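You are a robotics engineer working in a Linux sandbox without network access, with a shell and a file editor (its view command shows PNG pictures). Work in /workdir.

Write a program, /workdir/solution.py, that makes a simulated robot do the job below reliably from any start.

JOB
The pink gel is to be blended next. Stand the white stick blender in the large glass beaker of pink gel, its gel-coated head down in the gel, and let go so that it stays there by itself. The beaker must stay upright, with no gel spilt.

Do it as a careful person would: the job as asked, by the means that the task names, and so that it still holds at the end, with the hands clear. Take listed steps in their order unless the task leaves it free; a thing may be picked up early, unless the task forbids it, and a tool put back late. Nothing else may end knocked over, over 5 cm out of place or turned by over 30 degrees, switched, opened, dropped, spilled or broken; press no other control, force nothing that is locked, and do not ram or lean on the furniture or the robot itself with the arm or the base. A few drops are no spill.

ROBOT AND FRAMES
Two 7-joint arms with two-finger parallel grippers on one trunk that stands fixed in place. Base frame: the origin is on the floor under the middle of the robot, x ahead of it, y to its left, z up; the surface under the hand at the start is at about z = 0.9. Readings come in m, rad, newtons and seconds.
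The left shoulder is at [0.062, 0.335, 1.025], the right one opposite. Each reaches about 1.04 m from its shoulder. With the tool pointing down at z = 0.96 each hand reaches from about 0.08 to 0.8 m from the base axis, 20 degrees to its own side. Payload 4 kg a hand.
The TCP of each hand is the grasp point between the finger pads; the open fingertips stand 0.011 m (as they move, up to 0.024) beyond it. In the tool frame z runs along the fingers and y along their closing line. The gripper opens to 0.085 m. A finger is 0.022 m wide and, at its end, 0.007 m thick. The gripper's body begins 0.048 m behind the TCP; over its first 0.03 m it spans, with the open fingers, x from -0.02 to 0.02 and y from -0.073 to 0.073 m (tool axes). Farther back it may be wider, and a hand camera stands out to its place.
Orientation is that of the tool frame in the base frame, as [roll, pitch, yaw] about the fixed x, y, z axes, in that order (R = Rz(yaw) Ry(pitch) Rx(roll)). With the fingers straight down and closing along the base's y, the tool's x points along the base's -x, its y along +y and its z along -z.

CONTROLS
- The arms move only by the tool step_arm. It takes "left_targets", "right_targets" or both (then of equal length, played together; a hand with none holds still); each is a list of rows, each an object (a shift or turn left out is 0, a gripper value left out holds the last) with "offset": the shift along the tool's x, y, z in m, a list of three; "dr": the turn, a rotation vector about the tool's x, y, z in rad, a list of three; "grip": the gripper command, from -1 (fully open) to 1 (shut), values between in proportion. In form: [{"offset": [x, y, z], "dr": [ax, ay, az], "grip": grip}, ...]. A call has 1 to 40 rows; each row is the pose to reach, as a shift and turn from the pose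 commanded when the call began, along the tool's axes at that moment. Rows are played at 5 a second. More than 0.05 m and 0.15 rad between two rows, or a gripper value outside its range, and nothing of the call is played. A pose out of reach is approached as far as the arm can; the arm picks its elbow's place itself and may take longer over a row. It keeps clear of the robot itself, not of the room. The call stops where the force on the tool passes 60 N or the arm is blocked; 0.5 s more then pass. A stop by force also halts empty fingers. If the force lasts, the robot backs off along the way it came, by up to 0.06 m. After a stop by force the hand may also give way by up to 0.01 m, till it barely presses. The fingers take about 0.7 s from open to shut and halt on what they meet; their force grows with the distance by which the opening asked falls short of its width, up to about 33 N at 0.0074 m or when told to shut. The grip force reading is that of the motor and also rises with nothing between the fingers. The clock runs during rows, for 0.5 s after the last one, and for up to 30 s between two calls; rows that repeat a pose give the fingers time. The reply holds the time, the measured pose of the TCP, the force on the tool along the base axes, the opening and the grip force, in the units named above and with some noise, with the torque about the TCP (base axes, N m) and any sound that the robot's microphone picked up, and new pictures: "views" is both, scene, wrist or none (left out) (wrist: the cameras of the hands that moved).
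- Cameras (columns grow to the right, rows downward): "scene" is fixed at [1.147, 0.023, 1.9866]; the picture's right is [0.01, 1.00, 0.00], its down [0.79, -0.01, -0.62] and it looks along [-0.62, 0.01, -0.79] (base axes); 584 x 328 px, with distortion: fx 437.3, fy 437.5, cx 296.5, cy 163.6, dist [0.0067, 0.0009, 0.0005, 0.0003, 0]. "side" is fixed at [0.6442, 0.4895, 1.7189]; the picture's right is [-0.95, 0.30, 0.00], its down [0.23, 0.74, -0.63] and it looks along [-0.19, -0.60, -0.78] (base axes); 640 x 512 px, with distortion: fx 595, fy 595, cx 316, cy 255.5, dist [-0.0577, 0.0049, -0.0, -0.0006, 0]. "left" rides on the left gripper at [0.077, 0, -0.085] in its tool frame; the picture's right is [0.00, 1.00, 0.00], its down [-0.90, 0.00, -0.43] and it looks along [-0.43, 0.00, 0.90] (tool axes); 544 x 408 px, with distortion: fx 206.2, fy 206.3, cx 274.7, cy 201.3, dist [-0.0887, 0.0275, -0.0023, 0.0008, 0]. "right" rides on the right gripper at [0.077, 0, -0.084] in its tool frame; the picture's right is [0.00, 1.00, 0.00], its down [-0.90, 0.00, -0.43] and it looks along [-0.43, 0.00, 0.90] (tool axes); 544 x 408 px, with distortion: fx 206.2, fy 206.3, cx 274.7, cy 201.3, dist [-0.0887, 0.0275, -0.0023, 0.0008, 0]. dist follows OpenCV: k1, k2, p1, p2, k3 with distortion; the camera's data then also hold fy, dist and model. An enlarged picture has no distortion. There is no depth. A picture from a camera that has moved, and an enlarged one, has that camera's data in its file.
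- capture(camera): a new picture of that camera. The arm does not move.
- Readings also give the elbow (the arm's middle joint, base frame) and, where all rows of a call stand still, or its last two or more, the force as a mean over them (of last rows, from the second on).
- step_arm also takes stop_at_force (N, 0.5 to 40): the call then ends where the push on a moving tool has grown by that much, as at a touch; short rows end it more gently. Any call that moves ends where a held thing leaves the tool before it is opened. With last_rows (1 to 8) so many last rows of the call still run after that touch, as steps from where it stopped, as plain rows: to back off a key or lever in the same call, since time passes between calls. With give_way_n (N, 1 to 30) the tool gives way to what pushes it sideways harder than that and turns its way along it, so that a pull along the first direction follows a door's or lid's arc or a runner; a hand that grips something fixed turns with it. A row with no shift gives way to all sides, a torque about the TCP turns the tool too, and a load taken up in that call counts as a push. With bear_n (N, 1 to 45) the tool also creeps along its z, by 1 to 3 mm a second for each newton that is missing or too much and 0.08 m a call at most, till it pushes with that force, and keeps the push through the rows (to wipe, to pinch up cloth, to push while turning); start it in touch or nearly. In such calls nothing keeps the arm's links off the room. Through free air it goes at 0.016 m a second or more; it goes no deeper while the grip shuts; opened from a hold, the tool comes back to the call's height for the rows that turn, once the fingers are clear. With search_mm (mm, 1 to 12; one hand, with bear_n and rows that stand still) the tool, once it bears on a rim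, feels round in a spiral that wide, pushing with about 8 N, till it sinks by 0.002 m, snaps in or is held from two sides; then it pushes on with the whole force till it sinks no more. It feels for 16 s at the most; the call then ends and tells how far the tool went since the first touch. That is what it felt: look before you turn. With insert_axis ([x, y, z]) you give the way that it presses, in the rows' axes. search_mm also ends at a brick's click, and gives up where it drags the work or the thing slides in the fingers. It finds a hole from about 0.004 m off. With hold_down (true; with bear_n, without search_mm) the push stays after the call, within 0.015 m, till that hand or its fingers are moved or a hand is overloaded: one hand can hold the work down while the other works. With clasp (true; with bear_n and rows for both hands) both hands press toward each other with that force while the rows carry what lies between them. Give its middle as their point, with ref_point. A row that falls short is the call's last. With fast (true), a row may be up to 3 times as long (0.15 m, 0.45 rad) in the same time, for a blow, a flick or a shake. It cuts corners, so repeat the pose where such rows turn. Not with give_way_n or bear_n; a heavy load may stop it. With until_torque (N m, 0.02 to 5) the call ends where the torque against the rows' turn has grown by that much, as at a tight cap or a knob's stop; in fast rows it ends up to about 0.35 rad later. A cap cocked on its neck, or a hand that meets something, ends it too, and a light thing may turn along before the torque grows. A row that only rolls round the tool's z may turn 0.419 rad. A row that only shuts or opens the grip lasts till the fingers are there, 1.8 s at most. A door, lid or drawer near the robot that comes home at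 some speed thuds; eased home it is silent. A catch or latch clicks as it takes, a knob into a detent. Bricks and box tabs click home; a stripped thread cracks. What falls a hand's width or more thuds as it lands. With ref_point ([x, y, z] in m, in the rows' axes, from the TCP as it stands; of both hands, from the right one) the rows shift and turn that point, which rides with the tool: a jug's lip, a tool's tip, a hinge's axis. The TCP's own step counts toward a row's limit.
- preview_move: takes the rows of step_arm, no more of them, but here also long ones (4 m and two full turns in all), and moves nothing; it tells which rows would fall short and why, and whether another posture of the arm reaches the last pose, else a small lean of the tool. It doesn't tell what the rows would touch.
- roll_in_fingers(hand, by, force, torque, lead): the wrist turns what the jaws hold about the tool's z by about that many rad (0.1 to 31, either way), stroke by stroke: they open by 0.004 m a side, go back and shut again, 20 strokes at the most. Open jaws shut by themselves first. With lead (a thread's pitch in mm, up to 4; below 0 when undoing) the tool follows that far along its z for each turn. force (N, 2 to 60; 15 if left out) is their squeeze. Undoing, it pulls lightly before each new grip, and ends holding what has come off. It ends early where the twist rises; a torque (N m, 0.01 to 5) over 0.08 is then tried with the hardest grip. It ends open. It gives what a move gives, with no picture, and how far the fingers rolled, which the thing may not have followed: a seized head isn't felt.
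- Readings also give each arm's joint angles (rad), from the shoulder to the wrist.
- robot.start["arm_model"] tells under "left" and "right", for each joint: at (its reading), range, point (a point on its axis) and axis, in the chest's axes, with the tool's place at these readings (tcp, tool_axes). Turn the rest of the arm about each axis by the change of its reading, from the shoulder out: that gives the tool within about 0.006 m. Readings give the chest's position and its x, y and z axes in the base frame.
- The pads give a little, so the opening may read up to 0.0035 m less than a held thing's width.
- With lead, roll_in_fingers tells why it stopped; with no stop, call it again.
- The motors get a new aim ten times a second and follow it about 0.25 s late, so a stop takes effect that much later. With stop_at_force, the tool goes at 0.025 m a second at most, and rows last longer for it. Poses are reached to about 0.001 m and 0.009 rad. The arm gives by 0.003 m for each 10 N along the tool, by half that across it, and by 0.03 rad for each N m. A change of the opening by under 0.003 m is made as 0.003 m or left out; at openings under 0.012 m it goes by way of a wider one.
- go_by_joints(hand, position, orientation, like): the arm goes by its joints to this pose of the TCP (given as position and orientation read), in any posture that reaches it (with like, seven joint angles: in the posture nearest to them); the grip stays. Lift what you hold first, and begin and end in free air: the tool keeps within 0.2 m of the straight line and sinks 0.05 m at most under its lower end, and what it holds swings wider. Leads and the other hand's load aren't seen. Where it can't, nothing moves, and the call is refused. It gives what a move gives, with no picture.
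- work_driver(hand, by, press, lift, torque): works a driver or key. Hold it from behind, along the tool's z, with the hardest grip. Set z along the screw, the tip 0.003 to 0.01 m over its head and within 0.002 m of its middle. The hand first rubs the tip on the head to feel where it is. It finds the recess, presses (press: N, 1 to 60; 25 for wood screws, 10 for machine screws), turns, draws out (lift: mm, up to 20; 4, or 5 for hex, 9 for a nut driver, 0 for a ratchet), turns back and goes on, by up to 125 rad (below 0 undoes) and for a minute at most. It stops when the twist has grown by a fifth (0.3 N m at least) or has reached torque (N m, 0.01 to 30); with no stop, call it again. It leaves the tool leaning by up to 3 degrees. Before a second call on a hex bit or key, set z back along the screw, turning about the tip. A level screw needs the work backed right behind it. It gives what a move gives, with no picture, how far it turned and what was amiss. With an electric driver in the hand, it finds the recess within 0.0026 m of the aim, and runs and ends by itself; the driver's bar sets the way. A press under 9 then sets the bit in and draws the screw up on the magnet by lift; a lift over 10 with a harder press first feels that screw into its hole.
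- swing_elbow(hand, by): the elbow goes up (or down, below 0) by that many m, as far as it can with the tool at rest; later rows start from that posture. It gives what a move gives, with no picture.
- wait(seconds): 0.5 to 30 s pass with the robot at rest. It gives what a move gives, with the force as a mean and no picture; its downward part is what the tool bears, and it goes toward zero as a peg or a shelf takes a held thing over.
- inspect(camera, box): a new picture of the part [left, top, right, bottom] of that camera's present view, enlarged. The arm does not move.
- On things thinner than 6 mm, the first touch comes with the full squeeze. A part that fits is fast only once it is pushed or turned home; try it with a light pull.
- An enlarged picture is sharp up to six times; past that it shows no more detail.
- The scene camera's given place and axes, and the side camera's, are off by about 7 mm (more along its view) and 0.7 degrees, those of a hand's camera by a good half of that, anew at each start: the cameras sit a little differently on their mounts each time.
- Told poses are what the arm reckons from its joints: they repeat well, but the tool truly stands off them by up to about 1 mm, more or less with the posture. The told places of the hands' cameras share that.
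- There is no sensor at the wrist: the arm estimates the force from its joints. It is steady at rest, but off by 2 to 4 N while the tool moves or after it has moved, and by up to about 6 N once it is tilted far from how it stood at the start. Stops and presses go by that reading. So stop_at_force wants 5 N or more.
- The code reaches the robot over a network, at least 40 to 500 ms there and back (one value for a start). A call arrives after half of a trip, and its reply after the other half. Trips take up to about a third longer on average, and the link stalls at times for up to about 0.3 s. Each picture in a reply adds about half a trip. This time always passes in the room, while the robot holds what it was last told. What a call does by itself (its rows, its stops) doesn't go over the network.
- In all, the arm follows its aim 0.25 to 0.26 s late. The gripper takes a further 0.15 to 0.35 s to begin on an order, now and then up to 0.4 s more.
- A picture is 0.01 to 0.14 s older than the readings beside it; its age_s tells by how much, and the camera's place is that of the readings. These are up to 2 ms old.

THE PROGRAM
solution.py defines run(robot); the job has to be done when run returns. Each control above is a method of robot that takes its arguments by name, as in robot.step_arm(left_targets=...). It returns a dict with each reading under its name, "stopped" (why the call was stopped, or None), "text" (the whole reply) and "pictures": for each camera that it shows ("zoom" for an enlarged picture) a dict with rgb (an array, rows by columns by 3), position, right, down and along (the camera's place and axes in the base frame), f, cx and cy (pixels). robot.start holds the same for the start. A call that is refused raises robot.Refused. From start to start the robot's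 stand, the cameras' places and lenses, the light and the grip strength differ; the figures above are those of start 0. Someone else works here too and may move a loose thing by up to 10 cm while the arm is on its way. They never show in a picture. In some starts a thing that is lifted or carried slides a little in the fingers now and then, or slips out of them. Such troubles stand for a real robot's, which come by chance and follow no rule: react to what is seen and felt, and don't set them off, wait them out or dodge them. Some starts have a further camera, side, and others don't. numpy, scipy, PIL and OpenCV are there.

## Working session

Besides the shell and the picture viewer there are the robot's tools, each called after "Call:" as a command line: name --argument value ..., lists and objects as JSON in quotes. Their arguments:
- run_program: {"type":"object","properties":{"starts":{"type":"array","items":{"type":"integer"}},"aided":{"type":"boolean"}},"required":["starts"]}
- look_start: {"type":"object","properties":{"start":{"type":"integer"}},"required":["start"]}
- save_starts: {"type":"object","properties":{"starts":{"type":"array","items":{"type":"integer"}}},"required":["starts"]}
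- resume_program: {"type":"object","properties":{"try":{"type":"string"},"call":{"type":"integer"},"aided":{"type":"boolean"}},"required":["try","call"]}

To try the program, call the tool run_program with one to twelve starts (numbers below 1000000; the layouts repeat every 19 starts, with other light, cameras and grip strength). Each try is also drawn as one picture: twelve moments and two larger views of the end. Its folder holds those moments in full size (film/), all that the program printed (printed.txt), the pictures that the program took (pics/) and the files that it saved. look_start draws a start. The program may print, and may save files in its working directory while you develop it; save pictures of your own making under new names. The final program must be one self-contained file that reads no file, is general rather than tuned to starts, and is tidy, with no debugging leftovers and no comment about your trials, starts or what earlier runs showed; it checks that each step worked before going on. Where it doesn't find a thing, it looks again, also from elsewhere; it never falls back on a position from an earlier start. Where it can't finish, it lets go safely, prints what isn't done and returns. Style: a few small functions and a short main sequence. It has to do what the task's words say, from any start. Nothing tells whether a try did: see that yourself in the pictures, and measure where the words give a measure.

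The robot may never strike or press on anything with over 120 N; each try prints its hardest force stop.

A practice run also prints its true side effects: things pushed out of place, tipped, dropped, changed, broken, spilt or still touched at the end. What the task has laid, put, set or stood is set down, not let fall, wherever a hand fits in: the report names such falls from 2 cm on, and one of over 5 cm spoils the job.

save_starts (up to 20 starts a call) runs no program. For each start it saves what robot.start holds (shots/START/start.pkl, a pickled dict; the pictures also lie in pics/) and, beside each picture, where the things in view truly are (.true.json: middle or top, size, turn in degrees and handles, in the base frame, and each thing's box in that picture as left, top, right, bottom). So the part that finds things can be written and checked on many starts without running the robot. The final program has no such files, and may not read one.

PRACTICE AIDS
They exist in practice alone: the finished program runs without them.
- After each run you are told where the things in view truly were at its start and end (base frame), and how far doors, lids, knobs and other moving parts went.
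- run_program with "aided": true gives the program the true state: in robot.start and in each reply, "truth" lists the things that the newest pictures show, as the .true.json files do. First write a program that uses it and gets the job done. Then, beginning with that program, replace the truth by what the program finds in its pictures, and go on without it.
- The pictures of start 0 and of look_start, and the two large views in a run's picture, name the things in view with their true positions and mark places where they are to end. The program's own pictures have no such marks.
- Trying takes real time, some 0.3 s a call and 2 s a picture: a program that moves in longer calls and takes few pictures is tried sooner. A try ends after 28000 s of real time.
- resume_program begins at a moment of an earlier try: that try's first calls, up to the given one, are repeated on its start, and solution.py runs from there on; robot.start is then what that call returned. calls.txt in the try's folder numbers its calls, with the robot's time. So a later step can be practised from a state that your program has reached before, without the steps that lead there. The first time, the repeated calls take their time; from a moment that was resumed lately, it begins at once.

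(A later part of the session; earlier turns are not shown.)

View /workdir/runs/005_start0/film.png

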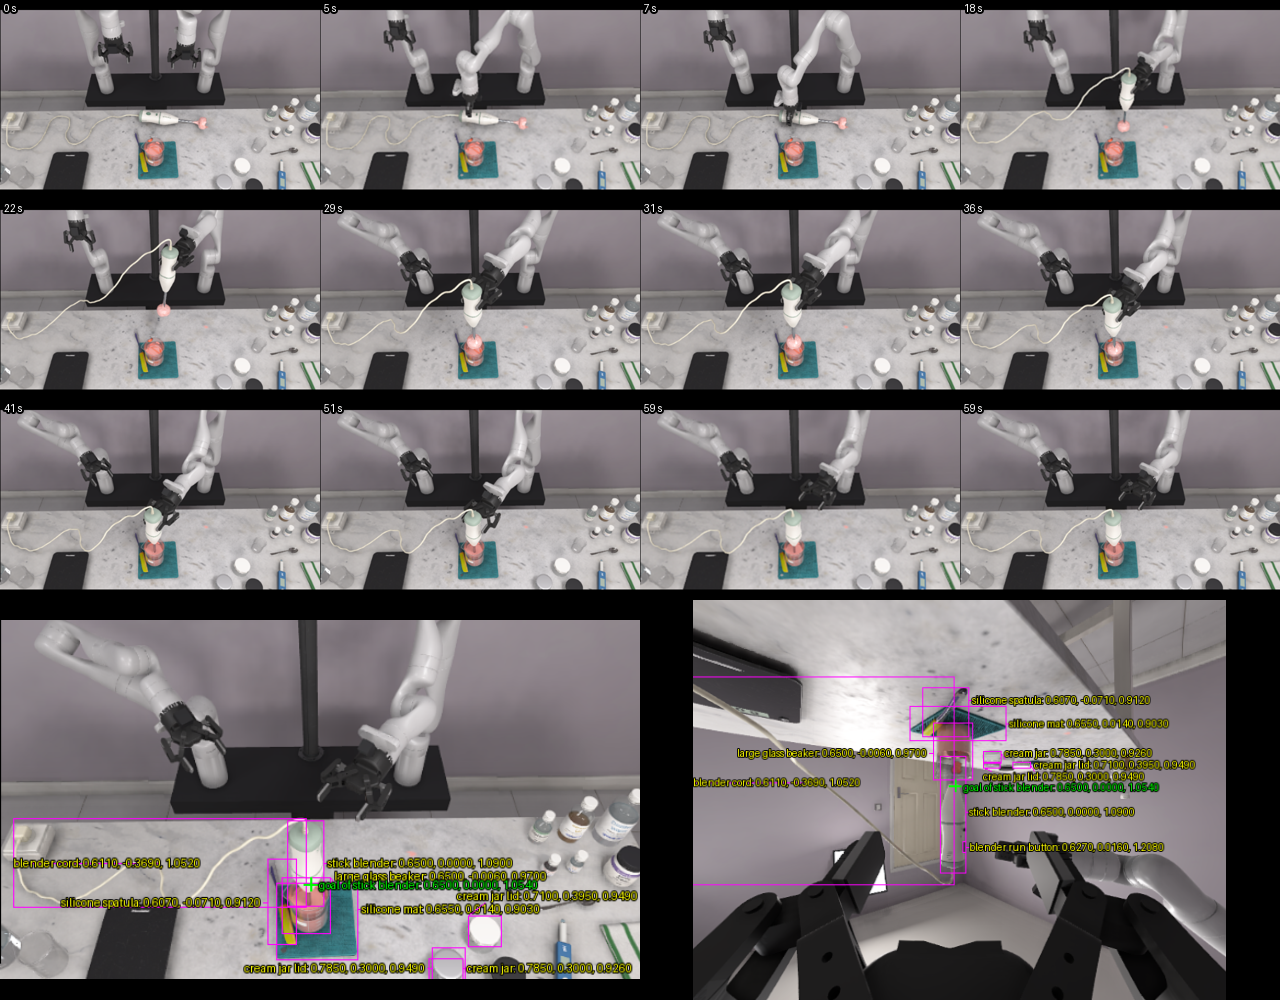

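Call:
run_program --starts '[1,2,3,4,5,6,7,8,9,10,11,12]' --aided true

```text
start 1: the program ran to its end; ended at 58 s after 35 calls; force stops 0; side effects: none; picture: runs/006_start1/film.png
truly, at the start (base frame, m): stick blender middle [0.394, 0.084, 0.931], turned 171.0 degrees; large glass beaker middle [0.6, -0.006, 0.97], turned 90.0 degrees; blender run button middle [0.376, -0.032, 0.96], slid to -0.0 (shut 0.0, open 0.003); blender speed switch middle [0.383, 0.011, 0.961], slid to 0.0 (shut 0.0, open 0.013); beater disc middle [0.42, 0.251, 0.931], turned to -0.0 degrees (shut 0.0, open 360.0); silicone spatula middle [0.557, -0.071, 0.912], turned 16.0 degrees; silicone mat middle [0.605, 0.014, 0.903], turned 92.0 degrees
truly, at the end (base frame, m): stick blender middle [0.6, 0.0, 1.09], turned -125.0 degrees; large glass beaker middle [0.6, -0.006, 0.97], turned 90.0 degrees; blender run button middle [0.576, 0.017, 1.208], slid to -0.0 (shut 0.0, open 0.003); blender speed switch middle [0.575, 0.017, 1.165], slid to -0.0 (shut 0.0, open 0.013); blender cord middle [0.561, -0.37, 1.052]; beater disc middle [0.6, 0.0, 0.922], turned to -0.0 degrees (shut 0.0, open 360.0); silicone mat middle [0.605, 0.014, 0.903], turned 92.0 degrees; silicone spatula middle [0.557, -0.071, 0.912], turned 16.0 degrees; cream jar lid middle [0.735, 0.3, 0.949], turned 100.0 degrees; digital scale middle [0.675, -0.4, 0.909], turned 90.0 degrees; cream jar middle [0.735, 0.3, 0.926], turned 100.0 degrees; cream jar lid middle [0.66, 0.395, 0.949], turned 160.0 degrees
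truly, parts that move: blender run button slides from 0 (shut) to 3 (open) mm: -0 at the start, -0 to -0 on the way, -0 at the end; blender speed switch slides from 0 (shut) to 13 (open) mm: 0 at the start, 0 to 0 on the way, -0 at the end; beater disc turns from 0 (shut) to 360 (open) degrees: -0 at the start, -0 to -0 on the way, -0 at the end
-9.3] T [0.25, -0.09, -0.39] op 0.0528 41.1 None J [0.304, 0.211, -0.213, 2.091, -2.988, 0.67, 3.061] elbow [0.144, 0.309, 1.437]
   wait [0.5955, 0.0043, 1.2109] [1.7, 1.7, -9.4] [0.29, -0.11, -0.38] 0.0528 41.7
      LOOK aim t 39.2 [0.601 0.    1.105] [-0. -0. -1.] beaker ([0.6, -0.006, 0.97], 90.0, 0) inhand [-0.1053 -0.0007  0.013 ] [-0.998 -0.01   0.057]
left t 42.1 at [0.5948 0.0039 1.1965] err [ 0.0003 -0.0009  0.0106] [ 0.001 -0.001 -0.   ] F [0.5, 1.3, -3.0] T [0.32, 0.06, -0.37] op 0.0528 41.3 stopped in row 11 (left hand): the force on the tool changed by as much as was asked; the commanded pose now lies on the row's line, as far along as the tool got J [0.59, 0.225, 0.124, 2.126, -2.929, 0.737, 2.955] elbow [0.142, 0.282, 1.4348]
   wait [0.5948, 0.0046, 1.1968] [0.1, 1.1, -3.4] [0.23, 0.06, -0.36] 0.0528 41.8
      LOOK bottom t 43.7 [6.000e-01 1.000e-03 1.091e+00] [-0. -0. -1.] beaker ([0.6, -0.006, 0.97], 90.0, 0) inhand [-0.1053 -0.0011  0.0121] [-0.998 -0.011  0.055]
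time: 43.7
left_position: [0.5948, 0.0046, 1.1968]
left_orientation: [2.951, -1.515, -0.419]
left_wrist_force: [0.1, 1.1, -3.4]
left_mean force: [0.19, 1.15, -3.25]
left_torque: [0.23, 0.06, -0.36]
left_opening: 0.0528
left_grasp_force: 41.8
left_joint angles: [0.588, 0.225, 0.124, 2.128, -2.927, 0.74, 2.951]
left_elbow: [0.142, 0.282, 1.4348]
right_position: [0.3302, -0.25, 1.1203]
right_orientation: [-3.14, 1.121, -2.435]
right_wrist_force: [-1.3, 0.1, 0.9]
right_mean force: [-1.09, 0.03, 0.95]
right_torque: [-0.21, 0.19, -0.22]
right_opening: 0.0851
right_grasp_force: 0.1
right_joint angles: [1.269, -1.129, 0.468, 2.496, 0.852, 0.658, 2.669]
right_elbow: [-0.0468, -0.694, 1.207]
chest position: [0.0003, -0.0001, 1.0248]
chest axes: [[1.0, 0.0, -0.0001], [0.0, 1.0, 0.0], [0.0001, 0.0, 1.0]]
   wait [0.5952, 0.0043, 1.1957] [-0.7, 3.3, 1.0] [0.27, 0.15, -0.28] 0.0847 0.1
      LOOK opened t 49.3 [0.6  0.   1.09] [-0. -0. -1.] beaker ([0.6, -0.006, 0.97], 90.0, 0) inhand [-0.1052 -0.0002  0.0119] [-0.999 -0.01   0.052]
left t 51.8 at [0.4964 0.0738 1.2032] err [-0.0002  0.0006 -0.0002] [-0.001 -0.003  0.001] F [1.3, 3.1, -0.4] T [0.34, -0.01, -0.56] op 0.0847 0.0 None J [0.621, -0.052, 0.206, 2.424, -2.862, 0.768, 2.95] elbow [0.0459, 0.3471, 1.4451]
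   wait [0.4964, 0.0738, 1.2032] [1.5, 3.0, -0.5] [0.34, -0.05, -0.56] 0.0847 0.0
      LOOK end t 57.4 [0.6  0.   1.09] [-0. -0. -1.] beaker ([0.6, -0.006, 0.97], 90.0, 0) inhand [-0.1066  0.0003  0.1328] [-0.999 -0.01   0.051]

start 2: the program ran to its end; ended at 66 s after 35 calls; force stops 0; side effects: none; picture: runs/006_start2/film.png
truly, at the start (base frame, m): stick blender middle [0.394, 0.034, 0.931], turned 171.0 degrees; large glass beaker middle [0.6, -0.056, 0.97], turned 90.0 degrees; blender run button middle [0.376, -0.082, 0.96], slid to -0.0 (shut 0.0, open 0.003); blender speed switch middle [0.383, -0.039, 0.961], slid to 0.0 (shut 0.0, open 0.013); beater disc middle [0.42, 0.201, 0.931], turned to -0.0 degrees (shut 0.0, open 360.0); silicone spatula middle [0.557, -0.121, 0.912], turned 16.0 degrees; silicone mat middle [0.605, -0.036, 0.903], turned 92.0 degrees
truly, at the end (base frame, m): stick blender middle [0.599, -0.05, 1.09], turned -126.0 degrees; large glass beaker middle [0.6, -0.056, 0.97], turned 90.0 degrees; blender run button middle [0.576, -0.034, 1.208], slid to -0.0 (shut 0.0, open 0.003); blender speed switch middle [0.575, -0.033, 1.165], slid to -0.0 (shut 0.0, open 0.013); blender cord middle [0.561, -0.419, 1.052]; silicone mat middle [0.605, -0.036, 0.903], turned 92.0 degrees; silicone spatula middle [0.557, -0.121, 0.912], turned 16.0 degrees; cream jar lid middle [0.735, 0.25, 0.949], turned 100.0 degrees; cream jar middle [0.735, 0.25, 0.926], turned 100.0 degrees; cream jar lid middle [0.66, 0.345, 0.949], turned 160.0 degrees; digital scale middle [0.675, -0.45, 0.909], turned 90.0 degrees
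truly, parts that move: blender run button slides from 0 (shut) to 3 (open) mm: -0 at the start, -0 to -0 on the way, -0 at the end; blender speed switch slides from 0 (shut) to 13 (open) mm: 0 at the start, 0 to 0 on the way, -0 at the end; beater disc turns from 0 (shut) to 360 (open) degrees: -0 at the start, -0 to -0 on the way, 0 at the end
 0.53, 0.21] op 0.0525 28.3 None J [-1.742, -0.41, -2.011, 1.943, -2.522, 0.618, 2.272] elbow [0.075, 0.1571, 1.4079]
   wait [0.597, -0.0476, 1.2074] [-4.0, -1.7, -2.8] [0.67, 0.62, 0.37] 0.0525 28.4
      LOOK aim t 45.4 [ 0.599 -0.049  1.105] [-0. -0. -1.] beaker ([0.6, -0.056, 0.97], 90.0, 0) inhand [-0.1009 -0.0003  0.0174] [-0.989 -0.003  0.146]
left t 48.8 at [ 0.5979 -0.0486  1.1931] err [-0.0001 -0.0005  0.0107] [-0.  0.  0.] F [-6.1, -0.4, 2.1] T [0.65, 0.58, 0.29] op 0.0525 29.0 stopped in row 11 (left hand): the force on the tool changed by as much as was asked; the commanded pose now lies on the row's line, as far along as the tool got J [-1.752, -0.445, -2.007, 1.962, -2.55, 0.663, 2.278] elbow [0.0791, 0.144, 1.402]
   wait [0.598, -0.0484, 1.1931] [-6.0, -0.4, 1.6] [0.67, 0.59, 0.29] 0.0525 28.8
      LOOK bottom t 50.6 [ 0.6   -0.05   1.091] [-0. -0. -1.] beaker ([0.6, -0.056, 0.97], 90.0, 0) inhand [-0.1006 -0.0002  0.0175] [-0.989 -0.004  0.146]
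time: 50.6
left_position: [0.598, -0.0484, 1.1931]
left_orientation: [3.116, -1.424, -0.588]
left_wrist_force: [-6.0, -0.4, 1.6]
left_mean force: [-6.05, -0.42, 1.65]
left_torque: [0.67, 0.59, 0.29]
left_opening: 0.0525
left_grasp_force: 28.8
left_joint angles: [-1.752, -0.445, -2.007, 1.963, -2.552, 0.665, 2.278]
left_elbow: [0.0791, 0.144, 1.402]
right_position: [0.3303, -0.2506, 1.1206]
right_orientation: [3.135, 1.117, -2.437]
right_wrist_force: [-2.2, 2.2, -0.3]
right_mean force: [-2.22, 2.3, -0.41]
right_torque: [0.01, -0.07, -0.17]
right_opening: 0.0851
right_grasp_force: 0.0
right_joint angles: [1.726, -1.279, 0.232, 2.482, 1.075, 1.162, 2.248]
right_elbow: [0.128, -0.7269, 1.1471]
chest position: [0.0001, -0.0, 1.0248]
chest axes: [[1.0, 0.0, -0.0001], [0.0, 1.0, 0.0], [0.0001, 0.0, 1.0]]
   wait [0.5974, -0.0482, 1.1924] [-1.3, -0.4, 5.3] [0.46, 0.6, -0.13] 0.0851 0.0
      LOOK opened t 56.4 [ 0.599 -0.05   1.09 ] [-0. -0. -1.] beaker ([0.6, -0.056, 0.97], 90.0, 0) inhand [-1.01e-01  1.00e-04  1.69e-02] [-0.99  -0.004  0.142]
left t 59.3 at [0.5012 0.0202 1.2109] err [0.0002 0.0002 0.0003] [-0.001  0.001  0.   ] F [-3.9, -0.4, 4.7] T [0.56, 0.37, 0.26] op 0.0851 0.0 None J [-1.019, -0.246, -1.346, 2.234, -2.56, 0.609, 2.438] elbow [-0.0061, 0.2432, 1.431]
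   wait [0.5014, 0.0199, 1.2113] [-3.7, -0.3, 4.5] [0.56, 0.34, 0.25] 0.0851 0.0
      LOOK end t 65.4 [ 0.599 -0.05   1.09 ] [-0. -0. -1.] beaker ([0.6, -0.056, 0.97], 90.0, 0) inhand [-0.1024  0.0004  0.1365] [-0.989 -0.004  0.146]

start 3: the program ran to its end; ended at 58 s after 35 calls; force stops 0; side effects: none; picture: runs/006_start3/film.png
truly, at the start (base frame, m): stick blender middle [0.444, 0.084, 0.931], turned 171.0 degrees; large glass beaker middle [0.65, -0.006, 0.97], turned 90.0 degrees; blender speed switch middle [0.433, 0.011, 0.961], slid to 0.0 (shut 0.0, open 0.013); blender run button middle [0.426, -0.032, 0.96], slid to -0.0 (shut 0.0, open 0.003); beater disc middle [0.47, 0.251, 0.931], turned to -0.0 degrees (shut 0.0, open 360.0); silicone spatula middle [0.607, -0.071, 0.912], turned 16.0 degrees
truly, at the end (base frame, m): stick blender middle [0.65, 0.001, 1.09], turned -125.0 degrees; large glass beaker middle [0.65, -0.006, 0.97], turned 90.0 degrees; blender run button middle [0.626, 0.018, 1.208], slid to -0.0 (shut 0.0, open 0.003); blender speed switch middle [0.626, 0.018, 1.165], slid to -0.0 (shut 0.0, open 0.013); blender cord middle [0.611, -0.368, 1.052]; beater disc middle [0.65, 0.001, 0.922], turned to -0.0 degrees (shut 0.0, open 360.0); silicone mat middle [0.655, 0.014, 0.903], turned 92.0 degrees; silicone spatula middle [0.607, -0.071, 0.912], turned 16.0 degrees; cream jar lid middle [0.785, 0.3, 0.949], turned 100.0 degrees; cream jar middle [0.785, 0.3, 0.926], turned 100.0 degrees; cream jar lid middle [0.71, 0.395, 0.949], turned 160.0 degrees
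truly, parts that move: blender speed switch slides from 0 (shut) to 13 (open) mm: 0 at the start, 0 to 0 on the way, -0 at the end; blender run button slides from 0 (shut) to 3 (open) mm: -0 at the start, -0 to -0 on the way, -0 at the end; beater disc turns from 0 (shut) to 360 (open) degrees: -0 at the start, -0 to -0 on the way, -0 at the end
None J [0.499, 0.264, 0.103, 1.909, -2.679, 0.508, 2.733] elbow [0.1589, 0.2819, 1.4308]
   wait [0.6481, 0.0025, 1.2106] [0.0, 3.6, -7.2] [-0.01, 0.33, -0.49] 0.0525 28.6
      LOOK aim t 38.4 [6.500e-01 1.000e-03 1.106e+00] [-0. -0. -1.] beaker ([0.65, -0.006, 0.97], 90.0, 0) inhand [-1.032e-01  1.000e-04  1.700e-02] [-0.99  -0.001  0.139]
left t 41.7 at [0.6479 0.0023 1.1952] err [-0.0002  0.0003  0.0106] [-0.002 -0.001  0.003] F [-0.4, 1.5, -1.9] T [-0.23, 0.08, -0.06] op 0.0525 28.8 stopped in row 13 (left hand): the force on the tool changed by as much as was asked; the commanded pose now lies on the row's line, as far along as the tool got J [0.562, 0.288, 0.183, 1.939, -2.695, 0.567, 2.735] elbow [0.165, 0.27, 1.4279]
   wait [0.6479, 0.0023, 1.1952] [-0.5, 1.6, -2.5] [-0.19, 0.15, -0.09] 0.0525 28.6
      LOOK bottom t 43.2 [6.50e-01 1.00e-03 1.09e+00] [-0. -0. -1.] beaker ([0.65, -0.006, 0.97], 90.0, 0) inhand [-0.1039 -0.0003  0.0169] [-0.991 -0.001  0.137]
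time: 43.2
left_position: [0.6479, 0.0023, 1.1952]
left_orientation: [3.131, -1.433, -0.605]
left_wrist_force: [-0.5, 1.6, -2.5]
left_mean force: [-0.47, 1.59, -2.37]
left_torque: [-0.19, 0.15, -0.09]
left_opening: 0.0525
left_grasp_force: 28.6
left_joint angles: [0.562, 0.288, 0.183, 1.939, -2.693, 0.569, 2.735]
left_elbow: [0.165, 0.27, 1.4279]
right_position: [0.3299, -0.2501, 1.1196]
right_orientation: [3.135, 1.112, -2.438]
right_wrist_force: [1.4, 0.2, 1.4]
right_mean force: [1.41, 0.19, 1.37]
right_torque: [-0.25, -0.05, -0.02]
right_opening: 0.0853
right_grasp_force: 0.0
right_joint angles: [1.274, -1.129, 0.471, 2.489, 0.84, 0.667, 2.681]
right_elbow: [-0.0449, -0.6941, 1.207]
chest position: [0.0001, 0.0, 1.0247]
chest axes: [[1.0, 0.0, -0.0001], [0.0, 1.0, 0.0], [0.0001, 0.0, 1.0]]
   wait [0.6481, 0.0022, 1.1941] [-1.0, 1.7, 0.8] [-0.1, 0.14, -0.11] 0.0853 0.1
      LOOK opened t 49.1 [6.50e-01 1.00e-03 1.09e+00] [-0. -0. -1.] beaker ([0.65, -0.006, 0.97], 90.0, 0) inhand [-0.1028  0.0006  0.0163] [-0.991  0.007  0.135]
left t 51.7 at [0.5509 0.0703 1.2114] err [ 0.     -0.0006 -0.0003] [ 0.    -0.     0.005] F [0.9, 1.6, 2.1] T [0.03, 0.35, -0.3] op 0.0853 0.0 None J [0.541, 0.005, 0.209, 2.222, -2.62, 0.578, 2.73] elbow [0.0661, 0.333, 1.4461]
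   wait [0.5511, 0.0701, 1.2116] [1.1, 1.6, 1.8] [0.03, 0.35, -0.3] 0.0853 0.1
      LOOK end t 57.4 [6.50e-01 1.00e-03 1.09e+00] [-0. -0. -1.] beaker ([0.65, -0.006, 0.97], 90.0, 0) inhand [-0.1039 -0.0003  0.1362] [-0.991 -0.001  0.137]

start 4: the program crashed; ended at 28 s after 21 calls; force stops 0; side effects: none; picture: runs/006_start4/film.png
truly, at the start (base frame, m): stick blender middle [0.394, 0.084, 0.931], turned 171.0 degrees; large glass beaker middle [0.6, -0.006, 0.97], turned 90.0 degrees; blender speed switch middle [0.383, 0.011, 0.961], slid to 0.0 (shut 0.0, open 0.013); blender run button middle [0.376, -0.032, 0.96], slid to -0.0 (shut 0.0, open 0.003); beater disc middle [0.42, 0.251, 0.931], turned to -0.0 degrees (shut 0.0, open 360.0); silicone spatula middle [0.557, -0.071, 0.912], turned 16.0 degrees; silicone mat middle [0.605, 0.014, 0.903], turned 92.0 degrees; blender cord middle [0.437, -0.463, 0.908]
truly, at the end (base frame, m): stick blender middle [0.393, 0.088, 0.931], turned 172.0 degrees; large glass beaker middle [0.6, -0.006, 0.97], turned 90.0 degrees; blender run button middle [0.376, -0.029, 0.96], slid to -0.0 (shut 0.0, open 0.003); blender speed switch middle [0.383, 0.014, 0.961], slid to 0.0 (shut 0.0, open 0.013); cream jar lid middle [0.66, 0.395, 0.949], turned 160.0 degrees; blender cord middle [0.437, -0.462, 0.908]; cream jar lid middle [0.755, 0.425, 0.949], turned 120.0 degrees; cream jar lid middle [0.735, 0.3, 0.949], turned 100.0 degrees; cream jar middle [0.66, 0.395, 0.926], turned 160.0 degrees; silicone spatula middle [0.557, -0.071, 0.912], turned 16.0 degrees; cream jar middle [0.755, 0.425, 0.926], turned 120.0 degrees; small glass beaker middle [0.554, 0.497, 0.936], turned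 70.0 degrees; cream jar middle [0.735, 0.3, 0.926], turned 100.0 degrees; meter power button middle [0.763, 0.555, 0.92], slid to -0.0 (shut 0.0, open 0.002); acidity meter middle [0.703, 0.574, 0.91], turned 162.0 degrees; lid middle [0.485, 0.605, 0.964], turned 75.0 degrees
truly, parts that move: blender speed switch slides from 0 (shut) to 13 (open) mm: 0 at the start, 0 to 0 on the way, 0 at the end; blender run button slides from 0 (shut) to 3 (open) mm: -0 at the start, -0 to -0 on the way, -0 at the end; beater disc turns from 0 (shut) to 360 (open) degrees: -0 at the start, -0 to -0 on the way, 0 at the end; meter power button slides from 0 (shut) to 2 (open) mm: -0 at the start, -0 to -0 on the way, -0 at the end
082, -0.504, 1.162] elbow [0.0141, 0.5152, 1.4]
      LOOK raised t 17.6 [0.393 0.088 0.931] [ 0.14  0.99 -0.  ] beaker ([0.6, -0.006, 0.97], 90.0, 0) inhand [-0.4091 -0.0106 -0.0275] [-0.    -0.892 -0.451]
right t 20.9 at [ 0.329  -0.2507  1.1194] err [-0.001  -0.0007 -0.0006] [-0.003 -0.     0.002] F [0.2, -1.1, -0.3] T [0.27, -0.05, 0.08] op 0.0852 0.1 None J [1.29, -1.141, 0.459, 2.494, 0.862, 0.684, 2.655] elbow [-0.04, -0.698, 1.2018]
      LOOK aim t 20.9 [0.393 0.088 0.931] [ 0.14  0.99 -0.  ] beaker ([0.6, -0.006, 0.97], 90.0, 0) inhand [-0.4089 -0.0111 -0.0265] [-0.    -0.892 -0.452]
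left t 26.0 at [0.672  0.4033 1.269 ] err [-0.0037  0.0005  0.0091] [ 0.019 -0.015  0.008] F [-3.8, 1.0, 0.6] T [0.22, 0.28, -0.06] op 0.0 36.4 None J [2.11, -1.735, 1.051, 2.138, 0.052, -0.833, 0.316] elbow [0.281, 0.683, 0.9621]
      LOOK aim t 26.0 [0.393 0.088 0.931] [ 0.14  0.99 -0.  ] beaker ([0.6, -0.006, 0.97], 90.0, 0) inhand [-0.3565 -0.1842 -0.3613] [ 1.    -0.022 -0.003]
left t 27.8 at [0.6725 0.4074 1.2696] err [-0.2046  0.1047  0.3829] [ 1.555 -0.211  0.013] F [-3.8, 1.5, 0.9] T [0.31, 0.3, -0.16] op 0.0 35.6 stopped in row 2 (left hand): the arm was blocked (upper arm on something outside); the commanded pose is now the measured one J [2.091, -1.705, 1.086, 2.14, 0.089, -0.848, 0.255] elbow [0.2749, 0.688, 0.974]
      LOOK aim t 27.8 [0.393 0.088 0.931] [ 0.14  0.99 -0.  ] beaker ([0.6, -0.006, 0.97], 90.0, 0) inhand [-0.3566 -0.1819 -0.3667] [ 1.    -0.027  0.01 ]
Traceback (most recent call last):
  File "solution.py", line 103, in run
    aim(0.99,step=0.01,stop_at_force=6); wait()
    ~~~^^^^^^^^^^^^^^^^^^^^^^^^^^^^^^^^
  File "solution.py", line 101, in aim
    b.move('left',np.array([*st['k'][:2],z])+Q@(p-tip),Q@R,**kw)
    ~~~~~~^^^^^^^^^^^^^^^^^^^^^^^^^^^^^^^^^^^^^^^^^^^^^^^^^^^^^^
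  File "solution.py", line 20, in move
    s.last=s.r.step_arm(**{h+'_targets':rows_to(p0,R0,p,R,step,turn,grip,nmin)},**kw)
           ~~~~~~~~~~~~^^^^^^^^^^^^^^^^^^^^^^^^^^^^^^^^^^^^^^^^^^^^^^^^^^^^^^^^^^^^^^
Refused: the rows must be a list of 1 to 40 entries

start 5: the program ran to its end; ended at 58 s after 35 calls; force stops 0; side effects: none; picture: runs/006_start5/film.png
truly, at the start (base frame, m): stick blender middle [0.394, 0.034, 0.931], turned 171.0 degrees; large glass beaker middle [0.6, -0.056, 0.97], turned 90.0 degrees; blender run button middle [0.376, -0.082, 0.96], slid to -0.0 (shut 0.0, open 0.003); blender speed switch middle [0.383, -0.039, 0.961], slid to 0.0 (shut 0.0, open 0.013); beater disc middle [0.42, 0.201, 0.931], turned to -0.0 degrees (shut 0.0, open 360.0); silicone spatula middle [0.557, -0.121, 0.912], turned 16.0 degrees; silicone mat middle [0.605, -0.036, 0.903], turned 92.0 degrees
truly, at the end (base frame, m): stick blender middle [0.601, -0.05, 1.09], turned -125.0 degrees; large glass beaker middle [0.6, -0.056, 0.97], turned 90.0 degrees; blender run button middle [0.577, -0.033, 1.208], slid to -0.0 (shut 0.0, open 0.003); blender speed switch middle [0.577, -0.032, 1.165], slid to -0.0 (shut 0.0, open 0.013); blender cord middle [0.562, -0.42, 1.053]; silicone mat middle [0.605, -0.036, 0.903], turned 92.0 degrees; silicone spatula middle [0.557, -0.121, 0.912], turned 16.0 degrees; cream jar lid middle [0.735, 0.25, 0.949], turned 100.0 degrees; cream jar middle [0.735, 0.25, 0.926], turned 100.0 degrees; cream jar lid middle [0.66, 0.345, 0.949], turned 160.0 degrees
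truly, parts that move: blender run button slides from 0 (shut) to 3 (open) mm: -0 at the start, -0 to -0 on the way, -0 at the end; blender speed switch slides from 0 (shut) to 13 (open) mm: 0 at the start, 0 to 0 on the way, -0 at the end; beater disc turns from 0 (shut) to 360 (open) degrees: -0 at the start, -0 to -0 on the way, 0 at the end
4 44.4 None J [-1.73, -0.578, -1.911, 2.018, -2.744, 0.897, 2.316] elbow [0.0829, 0.0961, 1.3742]
   wait [0.6005, -0.0483, 1.2066] [-2.4, -0.7, -9.8] [-0.22, -0.43, 0.17] 0.0524 44.0
      LOOK aim t 40.1 [ 0.6   -0.049  1.104] [-0. -0. -1.] beaker ([0.6, -0.056, 0.97], 90.0, 0) inhand [-0.1026  0.0011 -0.0003] [-1.     0.003 -0.003]
left t 43.0 at [ 0.6015 -0.0481  1.1926] err [0.001  0.0007 0.01  ] [-0.001  0.002  0.001] F [-2.0, -1.0, -5.3] T [-0.24, -0.4, 0.36] op 0.0524 44.4 stopped in row 11 (left hand): the force on the tool changed by as much as was asked; the commanded pose now lies on the row's line, as far along as the tool got J [-1.742, -0.616, -1.913, 2.039, -2.765, 0.944, 2.307] elbow [0.089, 0.0831, 1.3651]
   wait [0.6013, -0.0492, 1.1925] [-2.0, -0.4, -6.3] [-0.12, -0.39, 0.43] 0.0524 43.9
      LOOK bottom t 44.6 [ 0.601 -0.05   1.091] [-0. -0. -1.] beaker ([0.6, -0.056, 0.97], 90.0, 0) inhand [-0.1015  0.0012  0.    ] [-1.     0.003 -0.002]
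time: 44.6
left_position: [0.6013, -0.0492, 1.1925]
left_orientation: [-1.021, -1.567, -2.728]
left_wrist_force: [-2.0, -0.4, -6.3]
left_mean force: [-1.88, -0.62, -6.14]
left_torque: [-0.12, -0.39, 0.43]
left_opening: 0.0524
left_grasp_force: 43.9
left_joint angles: [-1.738, -0.618, -1.911, 2.037, -2.766, 0.941, 2.307]
left_elbow: [0.088, 0.0831, 1.364]
right_position: [0.3302, -0.2497, 1.1201]
right_orientation: [3.136, 1.117, -2.438]
right_wrist_force: [1.5, 2.9, -1.5]
right_mean force: [1.51, 2.96, -1.58]
right_torque: [-0.13, -0.07, -0.02]
right_opening: 0.0851
right_grasp_force: 0.0
right_joint angles: [1.267, -1.129, 0.471, 2.492, 0.843, 0.656, 2.679]
right_elbow: [-0.0472, -0.6941, 1.2079]
chest position: [0.0002, 0.0001, 1.0247]
chest axes: [[1.0, 0.0, -0.0001], [0.0, 1.0, 0.0], [0.0001, 0.0, 1.0]]
   wait [0.6005, -0.0489, 1.1927] [-3.0, 0.9, -2.2] [-0.27, -0.56, 0.07] 0.0851 0.1
      LOOK opened t 49.5 [ 0.601 -0.05   1.09 ] [-0. -0. -1.] beaker ([0.6, -0.056, 0.97], 90.0, 0) inhand [-0.1027  0.0006  0.001 ] [-1. -0.  0.]
left t 52.0 at [0.5028 0.0198 1.1917] err [ 0.      0.0005 -0.0006] [-0.005 -0.002 -0.   ] F [-2.5, 0.1, -1.5] T [-0.21, -0.43, 0.03] op 0.0851 0.2 None J [-1.442, -0.415, -1.663, 2.375, -2.744, 1.047, 2.491] elbow [0.025, 0.1581, 1.4069]
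   wait [0.503, 0.0197, 1.1917] [-2.6, 0.2, -1.6] [-0.24, -0.45, 0.03] 0.0851 0.0
      LOOK end t 57.7 [ 0.601 -0.05   1.09 ] [-0. -0. -1.] beaker ([0.6, -0.056, 0.97], 90.0, 0) inhand [-0.1025  0.0012  0.1196] [-1.     0.    -0.007]

start 6: the program ran to its end; ended at 60 s after 35 calls; force stops 0; side effects: none; picture: runs/006_start6/film.png
truly, at the start (base frame, m): stick blender middle [0.444, 0.084, 0.931], turned 171.0 degrees; large glass beaker middle [0.65, -0.006, 0.97], turned 90.0 degrees; blender run button middle [0.426, -0.032, 0.96], slid to -0.0 (shut 0.0, open 0.003); blender speed switch middle [0.433, 0.011, 0.961], slid to 0.0 (shut 0.0, open 0.013); beater disc middle [0.47, 0.251, 0.931], turned to -0.0 degrees (shut 0.0, open 360.0); silicone spatula middle [0.607, -0.071, 0.912], turned 16.0 degrees
truly, at the end (base frame, m): stick blender middle [0.65, 0.0, 1.09], turned -125.0 degrees; large glass beaker middle [0.65, -0.006, 0.97], turned 90.0 degrees; blender run button middle [0.626, 0.017, 1.208], slid to -0.0 (shut 0.0, open 0.003); blender speed switch middle [0.625, 0.017, 1.165], slid to -0.0 (shut 0.0, open 0.013); blender cord middle [0.611, -0.369, 1.052]; beater disc middle [0.65, 0.0, 0.922], turned to -0.0 degrees (shut 0.0, open 360.0); silicone mat middle [0.655, 0.014, 0.903], turned 92.0 degrees; silicone spatula middle [0.607, -0.071, 0.912], turned 16.0 degrees; cream jar lid middle [0.785, 0.3, 0.949], turned 100.0 degrees; cream jar middle [0.785, 0.3, 0.926], turned 100.0 degrees; cream jar lid middle [0.71, 0.395, 0.949], turned 160.0 degrees
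truly, parts that move: blender run button slides from 0 (shut) to 3 (open) mm: -0 at the start, -0 to -0 on the way, -0 at the end; blender speed switch slides from 0 (shut) to 13 (open) mm: 0 at the start, 0 to 0 on the way, -0 at the end; beater disc turns from 0 (shut) to 360 (open) degrees: -0 at the start, -0 to -0 on the way, -0 at the end
 -1.2, -9.8] T [0.06, -0.49, 0.21] op 0.0524 23.0 None J [0.562, 0.26, 0.168, 1.899, -2.676, 0.482, 2.709] elbow [0.1549, 0.277, 1.4309]
   wait [0.6488, 0.0023, 1.2107] [-1.7, -0.6, -9.3] [0.04, -0.47, 0.12] 0.0524 23.0
      LOOK aim t 40.8 [0.651 0.    1.106] [-0. -0. -1.] beaker ([0.65, -0.006, 0.97], 90.0, 0) inhand [-0.103   0.0004  0.0189] [-0.989 -0.002  0.151]
left t 44.3 at [0.6479 0.0021 1.1954] err [ 0.0001 -0.0007  0.0107] [-0.003 -0.004 -0.003] F [-2.4, -1.9, -4.7] T [-0.28, -0.81, 0.22] op 0.0524 23.2 stopped in row 13 (left hand): the force on the tool changed by as much as was asked; the commanded pose now lies on the row's line, as far along as the tool got J [0.63, 0.283, 0.255, 1.936, -2.693, 0.55, 2.71] elbow [0.1601, 0.2641, 1.428]
   wait [0.6479, 0.0022, 1.1954] [-2.5, -2.0, -6.0] [-0.26, -0.78, 0.23] 0.0524 22.6
      LOOK bottom t 46.0 [0.65 0.   1.09] [-0. -0. -1.] beaker ([0.65, -0.006, 0.97], 90.0, 0) inhand [-0.1038  0.0003  0.0186] [-0.989 -0.003  0.148]
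time: 46.0
left_position: [0.6479, 0.0022, 1.1954]
left_orientation: [3.121, -1.422, -0.583]
left_wrist_force: [-2.5, -2.0, -6.0]
left_mean force: [-2.47, -2.01, -5.52]
left_torque: [-0.26, -0.78, 0.23]
left_opening: 0.0524
left_grasp_force: 22.6
left_joint angles: [0.628, 0.283, 0.255, 1.936, -2.693, 0.55, 2.71]
left_elbow: [0.1589, 0.2648, 1.428]
right_position: [0.33, -0.25, 1.1195]
right_orientation: [3.138, 1.119, -2.434]
right_wrist_force: [1.0, 0.4, 0.3]
right_mean force: [0.9, 0.39, 0.29]
right_torque: [0.19, 0.28, 0.09]
right_opening: 0.0853
right_grasp_force: 0.1
right_joint angles: [1.265, -1.131, 0.475, 2.496, 0.841, 0.653, 2.686]
right_elbow: [-0.0479, -0.6941, 1.207]
chest position: [0.0001, 0.0, 1.0247]
chest axes: [[1.0, 0.0, -0.0001], [0.0, 1.0, 0.0], [0.0001, 0.0, 1.0]]
   wait [0.648, 0.0026, 1.1945] [-1.9, -1.3, -3.3] [-0.24, -0.72, 0.24] 0.0853 0.0
      LOOK opened t 51.7 [0.65 0.   1.09] [-0. -0. -1.] beaker ([0.65, -0.006, 0.97], 90.0, 0) inhand [-0.1029  0.0002  0.0187] [-0.989 -0.008  0.149]
left t 54.2 at [0.5501 0.0695 1.2134] err [-0.0001 -0.0001  0.0002] [ 0.004  0.001 -0.   ] F [-2.3, -3.7, -0.7] T [0.07, -0.6, 0.43] op 0.0853 0.1 None J [0.614, -0.009, 0.267, 2.21, -2.623, 0.531, 2.726] elbow [0.0619, 0.3359, 1.4459]
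   wait [0.5505, 0.0691, 1.2133] [-2.3, -3.7, -0.5] [0.08, -0.58, 0.43] 0.0853 0.1
      LOOK end t 60.1 [0.65 0.   1.09] [-0. -0. -1.] beaker ([0.65, -0.006, 0.97], 90.0, 0) inhand [-0.1033  0.0002  0.1386] [-0.988 -0.001  0.153]

start 7: the program ran to its end; ended at 58 s after 35 calls; force stops 0; side effects: none; picture: runs/006_start7/film.png
truly, at the start (base frame, m): stick blender middle [0.394, 0.084, 0.931], turned 171.0 degrees; large glass beaker middle [0.6, -0.006, 0.97], turned 90.0 degrees; blender speed switch middle [0.383, 0.011, 0.961], slid to 0.0 (shut 0.0, open 0.013); blender run button middle [0.376, -0.032, 0.96], slid to -0.0 (shut 0.0, open 0.003); beater disc middle [0.42, 0.251, 0.931], turned to -0.0 degrees (shut 0.0, open 360.0); silicone spatula middle [0.557, -0.071, 0.912], turned 16.0 degrees; silicone mat middle [0.605, 0.014, 0.903], turned 92.0 degrees; blender cord middle [0.436, -0.463, 0.908]
truly, at the end (base frame, m): stick blender middle [0.6, 0.001, 1.09], turned -125.0 degrees; large glass beaker middle [0.6, -0.006, 0.97], turned 90.0 degrees; blender run button middle [0.576, 0.017, 1.208], slid to -0.0 (shut 0.0, open 0.003); blender speed switch middle [0.575, 0.018, 1.165], slid to -0.0 (shut 0.0, open 0.013); blender cord middle [0.562, -0.369, 1.052]; silicone mat middle [0.605, 0.014, 0.903], turned 92.0 degrees; silicone spatula middle [0.557, -0.071, 0.912], turned 16.0 degrees; cream jar lid middle [0.735, 0.3, 0.949], turned 100.0 degrees; digital scale middle [0.675, -0.4, 0.909], turned 90.0 degrees; cream jar middle [0.735, 0.3, 0.926], turned 100.0 degrees; cream jar lid middle [0.66, 0.395, 0.949], turned 160.0 degrees
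truly, parts that move: blender speed switch slides from 0 (shut) to 13 (open) mm: 0 at the start, 0 to 0 on the way, -0 at the end; blender run button slides from 0 (shut) to 3 (open) mm: -0 at the start, -0 to -0 on the way, -0 at the end; beater disc turns from 0 (shut) to 360 (open) degrees: -0 at the start, -0 to -0 on the way, 0 at the end
None J [0.304, 0.209, -0.222, 2.065, -3.004, 0.611, 3.079] elbow [0.144, 0.3099, 1.4369]
   wait [0.5983, 0.0004, 1.2086] [1.2, 0.1, -9.5] [-0.26, -0.3, 0.1] 0.0525 30.9
      LOOK aim t 39.6 [0.6   0.    1.105] [-0. -0. -1.] beaker ([0.6, -0.006, 0.97], 90.0, 0) inhand [-0.1031 -0.0008  0.0106] [-0.996 -0.002  0.087]
left t 42.5 at [5.9830e-01 7.0000e-04 1.1937e+00] err [ 0.     -0.0002  0.0101] [-0.    -0.001 -0.   ] F [0.3, -0.5, -3.9] T [-0.14, -0.31, 0.13] op 0.0525 30.2 stopped in row 11 (left hand): the force on the tool changed by as much as was asked; the commanded pose now lies on the row's line, as far along as the tool got J [0.654, 0.223, 0.192, 2.103, -2.915, 0.686, 2.932] elbow [0.138, 0.277, 1.435]
   wait [0.5983, 0.0007, 1.1937] [0.4, -0.5, -4.5] [-0.14, -0.32, 0.13] 0.0525 30.4
      LOOK bottom t 44.1 [6.00e-01 1.00e-03 1.09e+00] [-0. -0. -1.] beaker ([0.6, -0.006, 0.97], 90.0, 0) inhand [-0.1032 -0.0013  0.0101] [-0.996 -0.001  0.086]
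time: 44.1
left_position: [0.5983, 0.0007, 1.1937]
left_orientation: [3.128, -1.485, -0.592]
left_wrist_force: [0.4, -0.5, -4.5]
left_mean force: [0.4, -0.48, -4.31]
left_torque: [-0.14, -0.32, 0.13]
left_opening: 0.0525
left_grasp_force: 30.4
left_joint angles: [0.654, 0.223, 0.192, 2.103, -2.915, 0.686, 2.934]
left_elbow: [0.138, 0.277, 1.435]
right_position: [0.3299, -0.2515, 1.1195]
right_orientation: [-3.138, 1.113, -2.435]
right_wrist_force: [0.5, 5.3, 0.5]
right_mean force: [0.21, 5.22, 0.72]
right_torque: [-0.49, 0.08, -0.66]
right_opening: 0.0853
right_grasp_force: 0.1
right_joint angles: [1.269, -1.131, 0.466, 2.492, 0.846, 0.668, 2.674]
right_elbow: [-0.047, -0.6939, 1.207]
chest position: [0.0001, -0.0002, 1.0249]
chest axes: [[1.0, 0.0, -0.0001], [0.0, 1.0, 0.0], [0.0001, 0.0, 1.0]]
   wait [0.5983, 0.0008, 1.1934] [-0.5, -0.6, -0.3] [-0.12, -0.23, 0.32] 0.0853 0.1
      LOOK opened t 49.7 [6.00e-01 1.00e-03 1.09e+00] [-0. -0. -1.] beaker ([0.6, -0.006, 0.97], 90.0, 0) inhand [-0.1029 -0.0015  0.0101] [-0.996 -0.003  0.086]
left t 52.0 at [0.4994 0.0686 1.2032] err [-0.0006 -0.0002 -0.0008] [-0.002  0.001  0.   ] F [0.1, 1.0, -1.6] T [-0.35, -0.41, -0.11] op 0.0853 0.0 None J [0.696, -0.066, 0.253, 2.391, -2.887, 0.682, 2.969] elbow [0.0431, 0.351, 1.445]
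   wait [0.4996, 0.0684, 1.2032] [0.2, 0.8, -1.6] [-0.35, -0.41, -0.1] 0.0853 0.1
      LOOK end t 57.6 [6.00e-01 1.00e-03 1.09e+00] [-0. -0. -1.] beaker ([0.6, -0.006, 0.97], 90.0, 0) inhand [-0.1024 -0.002   0.1302] [-0.996 -0.003  0.086]

start 8: the program ran to its end; ended at 61 s after 35 calls; force stops 0; side effects: none; picture: runs/006_start8/film.png
truly, at the start (base frame, m): stick blender middle [0.394, 0.034, 0.931], turned 171.0 degrees; large glass beaker middle [0.6, -0.056, 0.97], turned 90.0 degrees; blender run button middle [0.376, -0.082, 0.96], slid to -0.0 (shut 0.0, open 0.003); blender speed switch middle [0.383, -0.039, 0.961], slid to 0.0 (shut 0.0, open 0.013); beater disc middle [0.42, 0.201, 0.931], turned to -0.0 degrees (shut 0.0, open 360.0); silicone spatula middle [0.557, -0.121, 0.912], turned 16.0 degrees; silicone mat middle [0.605, -0.036, 0.903], turned 92.0 degrees
truly, at the end (base frame, m): stick blender middle [0.601, -0.051, 1.09], turned -125.0 degrees; large glass beaker middle [0.6, -0.056, 0.97], turned 90.0 degrees; blender run button middle [0.578, -0.034, 1.208], slid to -0.0 (shut 0.0, open 0.003); blender speed switch middle [0.577, -0.034, 1.165], slid to -0.0 (shut 0.0, open 0.013); blender cord middle [0.562, -0.419, 1.052]; silicone mat middle [0.605, -0.036, 0.903], turned 92.0 degrees; silicone spatula middle [0.557, -0.121, 0.912], turned 16.0 degrees; cream jar lid middle [0.735, 0.25, 0.949], turned 100.0 degrees; cream jar middle [0.735, 0.25, 0.926], turned 100.0 degrees; cream jar lid middle [0.66, 0.345, 0.949], turned 160.0 degrees; digital scale middle [0.675, -0.45, 0.909], turned 90.0 degrees
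truly, parts that move: blender run button slides from 0 (shut) to 3 (open) mm: -0 at the start, -0 to -0 on the way, -0 at the end; blender speed switch slides from 0 (shut) to 13 (open) mm: 0 at the start, 0 to 0 on the way, -0 at the end; beater disc turns from 0 (shut) to 360 (open) degrees: -0 at the start, -0 to -0 on the way, -0 at the end
26.7 None J [-1.71, -0.463, -1.946, 1.963, -2.574, 0.696, 2.267] elbow [0.0732, 0.1371, 1.3991]
   wait [0.5973, -0.0485, 1.2089] [-2.0, -3.0, -8.1] [-0.04, -0.25, 0.49] 0.0525 27.1
      LOOK aim t 41.5 [ 0.599 -0.05   1.105] [-0. -0. -1.] beaker ([0.6, -0.056, 0.97], 90.0, 0) inhand [-1.031e-01 -1.000e-04  1.330e-02] [-0.994 -0.003  0.107]
left t 44.7 at [ 0.5991 -0.0482  1.1941] err [ 0.0008 -0.0002  0.0102] [-0.001  0.     0.   ] F [-2.1, -3.5, -4.0] T [-0.23, -0.28, 0.38] op 0.0525 26.1 stopped in row 12 (left hand): the force on the tool changed by as much as was asked; the commanded pose now lies on the row's line, as far along as the tool got J [-1.733, -0.497, -1.951, 1.984, -2.602, 0.749, 2.272] elbow [0.079, 0.124, 1.3919]
   wait [0.5988, -0.0481, 1.1941] [-2.1, -3.0, -4.4] [-0.1, -0.2, 0.42] 0.0525 26.1
      LOOK bottom t 46.4 [ 0.601 -0.05   1.091] [-0. -0. -1.] beaker ([0.6, -0.056, 0.97], 90.0, 0) inhand [-0.1022 -0.      0.0137] [-0.995 -0.003  0.105]
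time: 46.4
left_position: [0.5988, -0.0481, 1.1941]
left_orientation: [3.112, -1.466, -0.583]
left_wrist_force: [-2.1, -3.0, -4.4]
left_mean force: [-2.06, -3.12, -4.09]
left_torque: [-0.1, -0.2, 0.42]
left_opening: 0.0525
left_grasp_force: 26.1
left_joint angles: [-1.731, -0.499, -1.95, 1.986, -2.602, 0.75, 2.274]
left_elbow: [0.079, 0.124, 1.3919]
right_position: [0.3304, -0.2507, 1.1197]
right_orientation: [-3.14, 1.115, -2.433]
right_wrist_force: [1.1, -1.5, 0.8]
right_mean force: [1.14, -1.51, 0.81]
right_torque: [0.38, 0.16, 0.18]
right_opening: 0.0851
right_grasp_force: 0.1
right_joint angles: [1.279, -1.133, 0.464, 2.492, 0.855, 0.674, 2.663]
right_elbow: [-0.043, -0.6958, 1.206]
chest position: [0.0, -0.0001, 1.0247]
chest axes: [[1.0, 0.0, -0.0001], [0.0, 1.0, 0.0], [0.0001, 0.0, 1.0]]
   wait [0.5984, -0.0474, 1.1934] [-2.1, -3.3, 1.7] [-0.2, -0.03, 0.53] 0.0851 0.1
      LOOK opened t 52.0 [ 0.601 -0.051  1.09 ] [-0. -0. -1.] beaker ([0.6, -0.056, 0.97], 90.0, 0) inhand [-0.1024  0.0011  0.0148] [-0.995 -0.004  0.103]
left t 54.5 at [0.5014 0.0199 1.2058] err [ 0.0002 -0.0006 -0.0008] [0.001 0.003 0.   ] F [-1.0, -2.2, 0.4] T [-0.06, -0.35, 0.34] op 0.0851 0.1 None J [-1.148, -0.295, -1.431, 2.274, -2.597, 0.728, 2.44] elbow [-0.0028, 0.217, 1.4251]
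   wait [0.5018, 0.02, 1.2062] [-1.4, -2.4, 0.4] [-0.05, -0.36, 0.42] 0.0851 0.1
      LOOK end t 60.3 [ 0.601 -0.051  1.09 ] [-0. -0. -1.] beaker ([0.6, -0.056, 0.97], 90.0, 0) inhand [-0.1025  0.0006  0.1337] [-0.994 -0.004  0.107]

start 9: the program ran to its end; ended at 68 s after 35 calls; force stops 0; side effects: none; picture: runs/006_start9/film.png
truly, at the start (base frame, m): stick blender middle [0.444, 0.084, 0.931], turned 171.0 degrees; large glass beaker middle [0.65, -0.006, 0.97], turned 90.0 degrees; blender run button middle [0.426, -0.032, 0.96], slid to -0.0 (shut 0.0, open 0.003); blender speed switch middle [0.433, 0.011, 0.961], slid to 0.0 (shut 0.0, open 0.013); silicone spatula middle [0.607, -0.071, 0.912], turned 16.0 degrees
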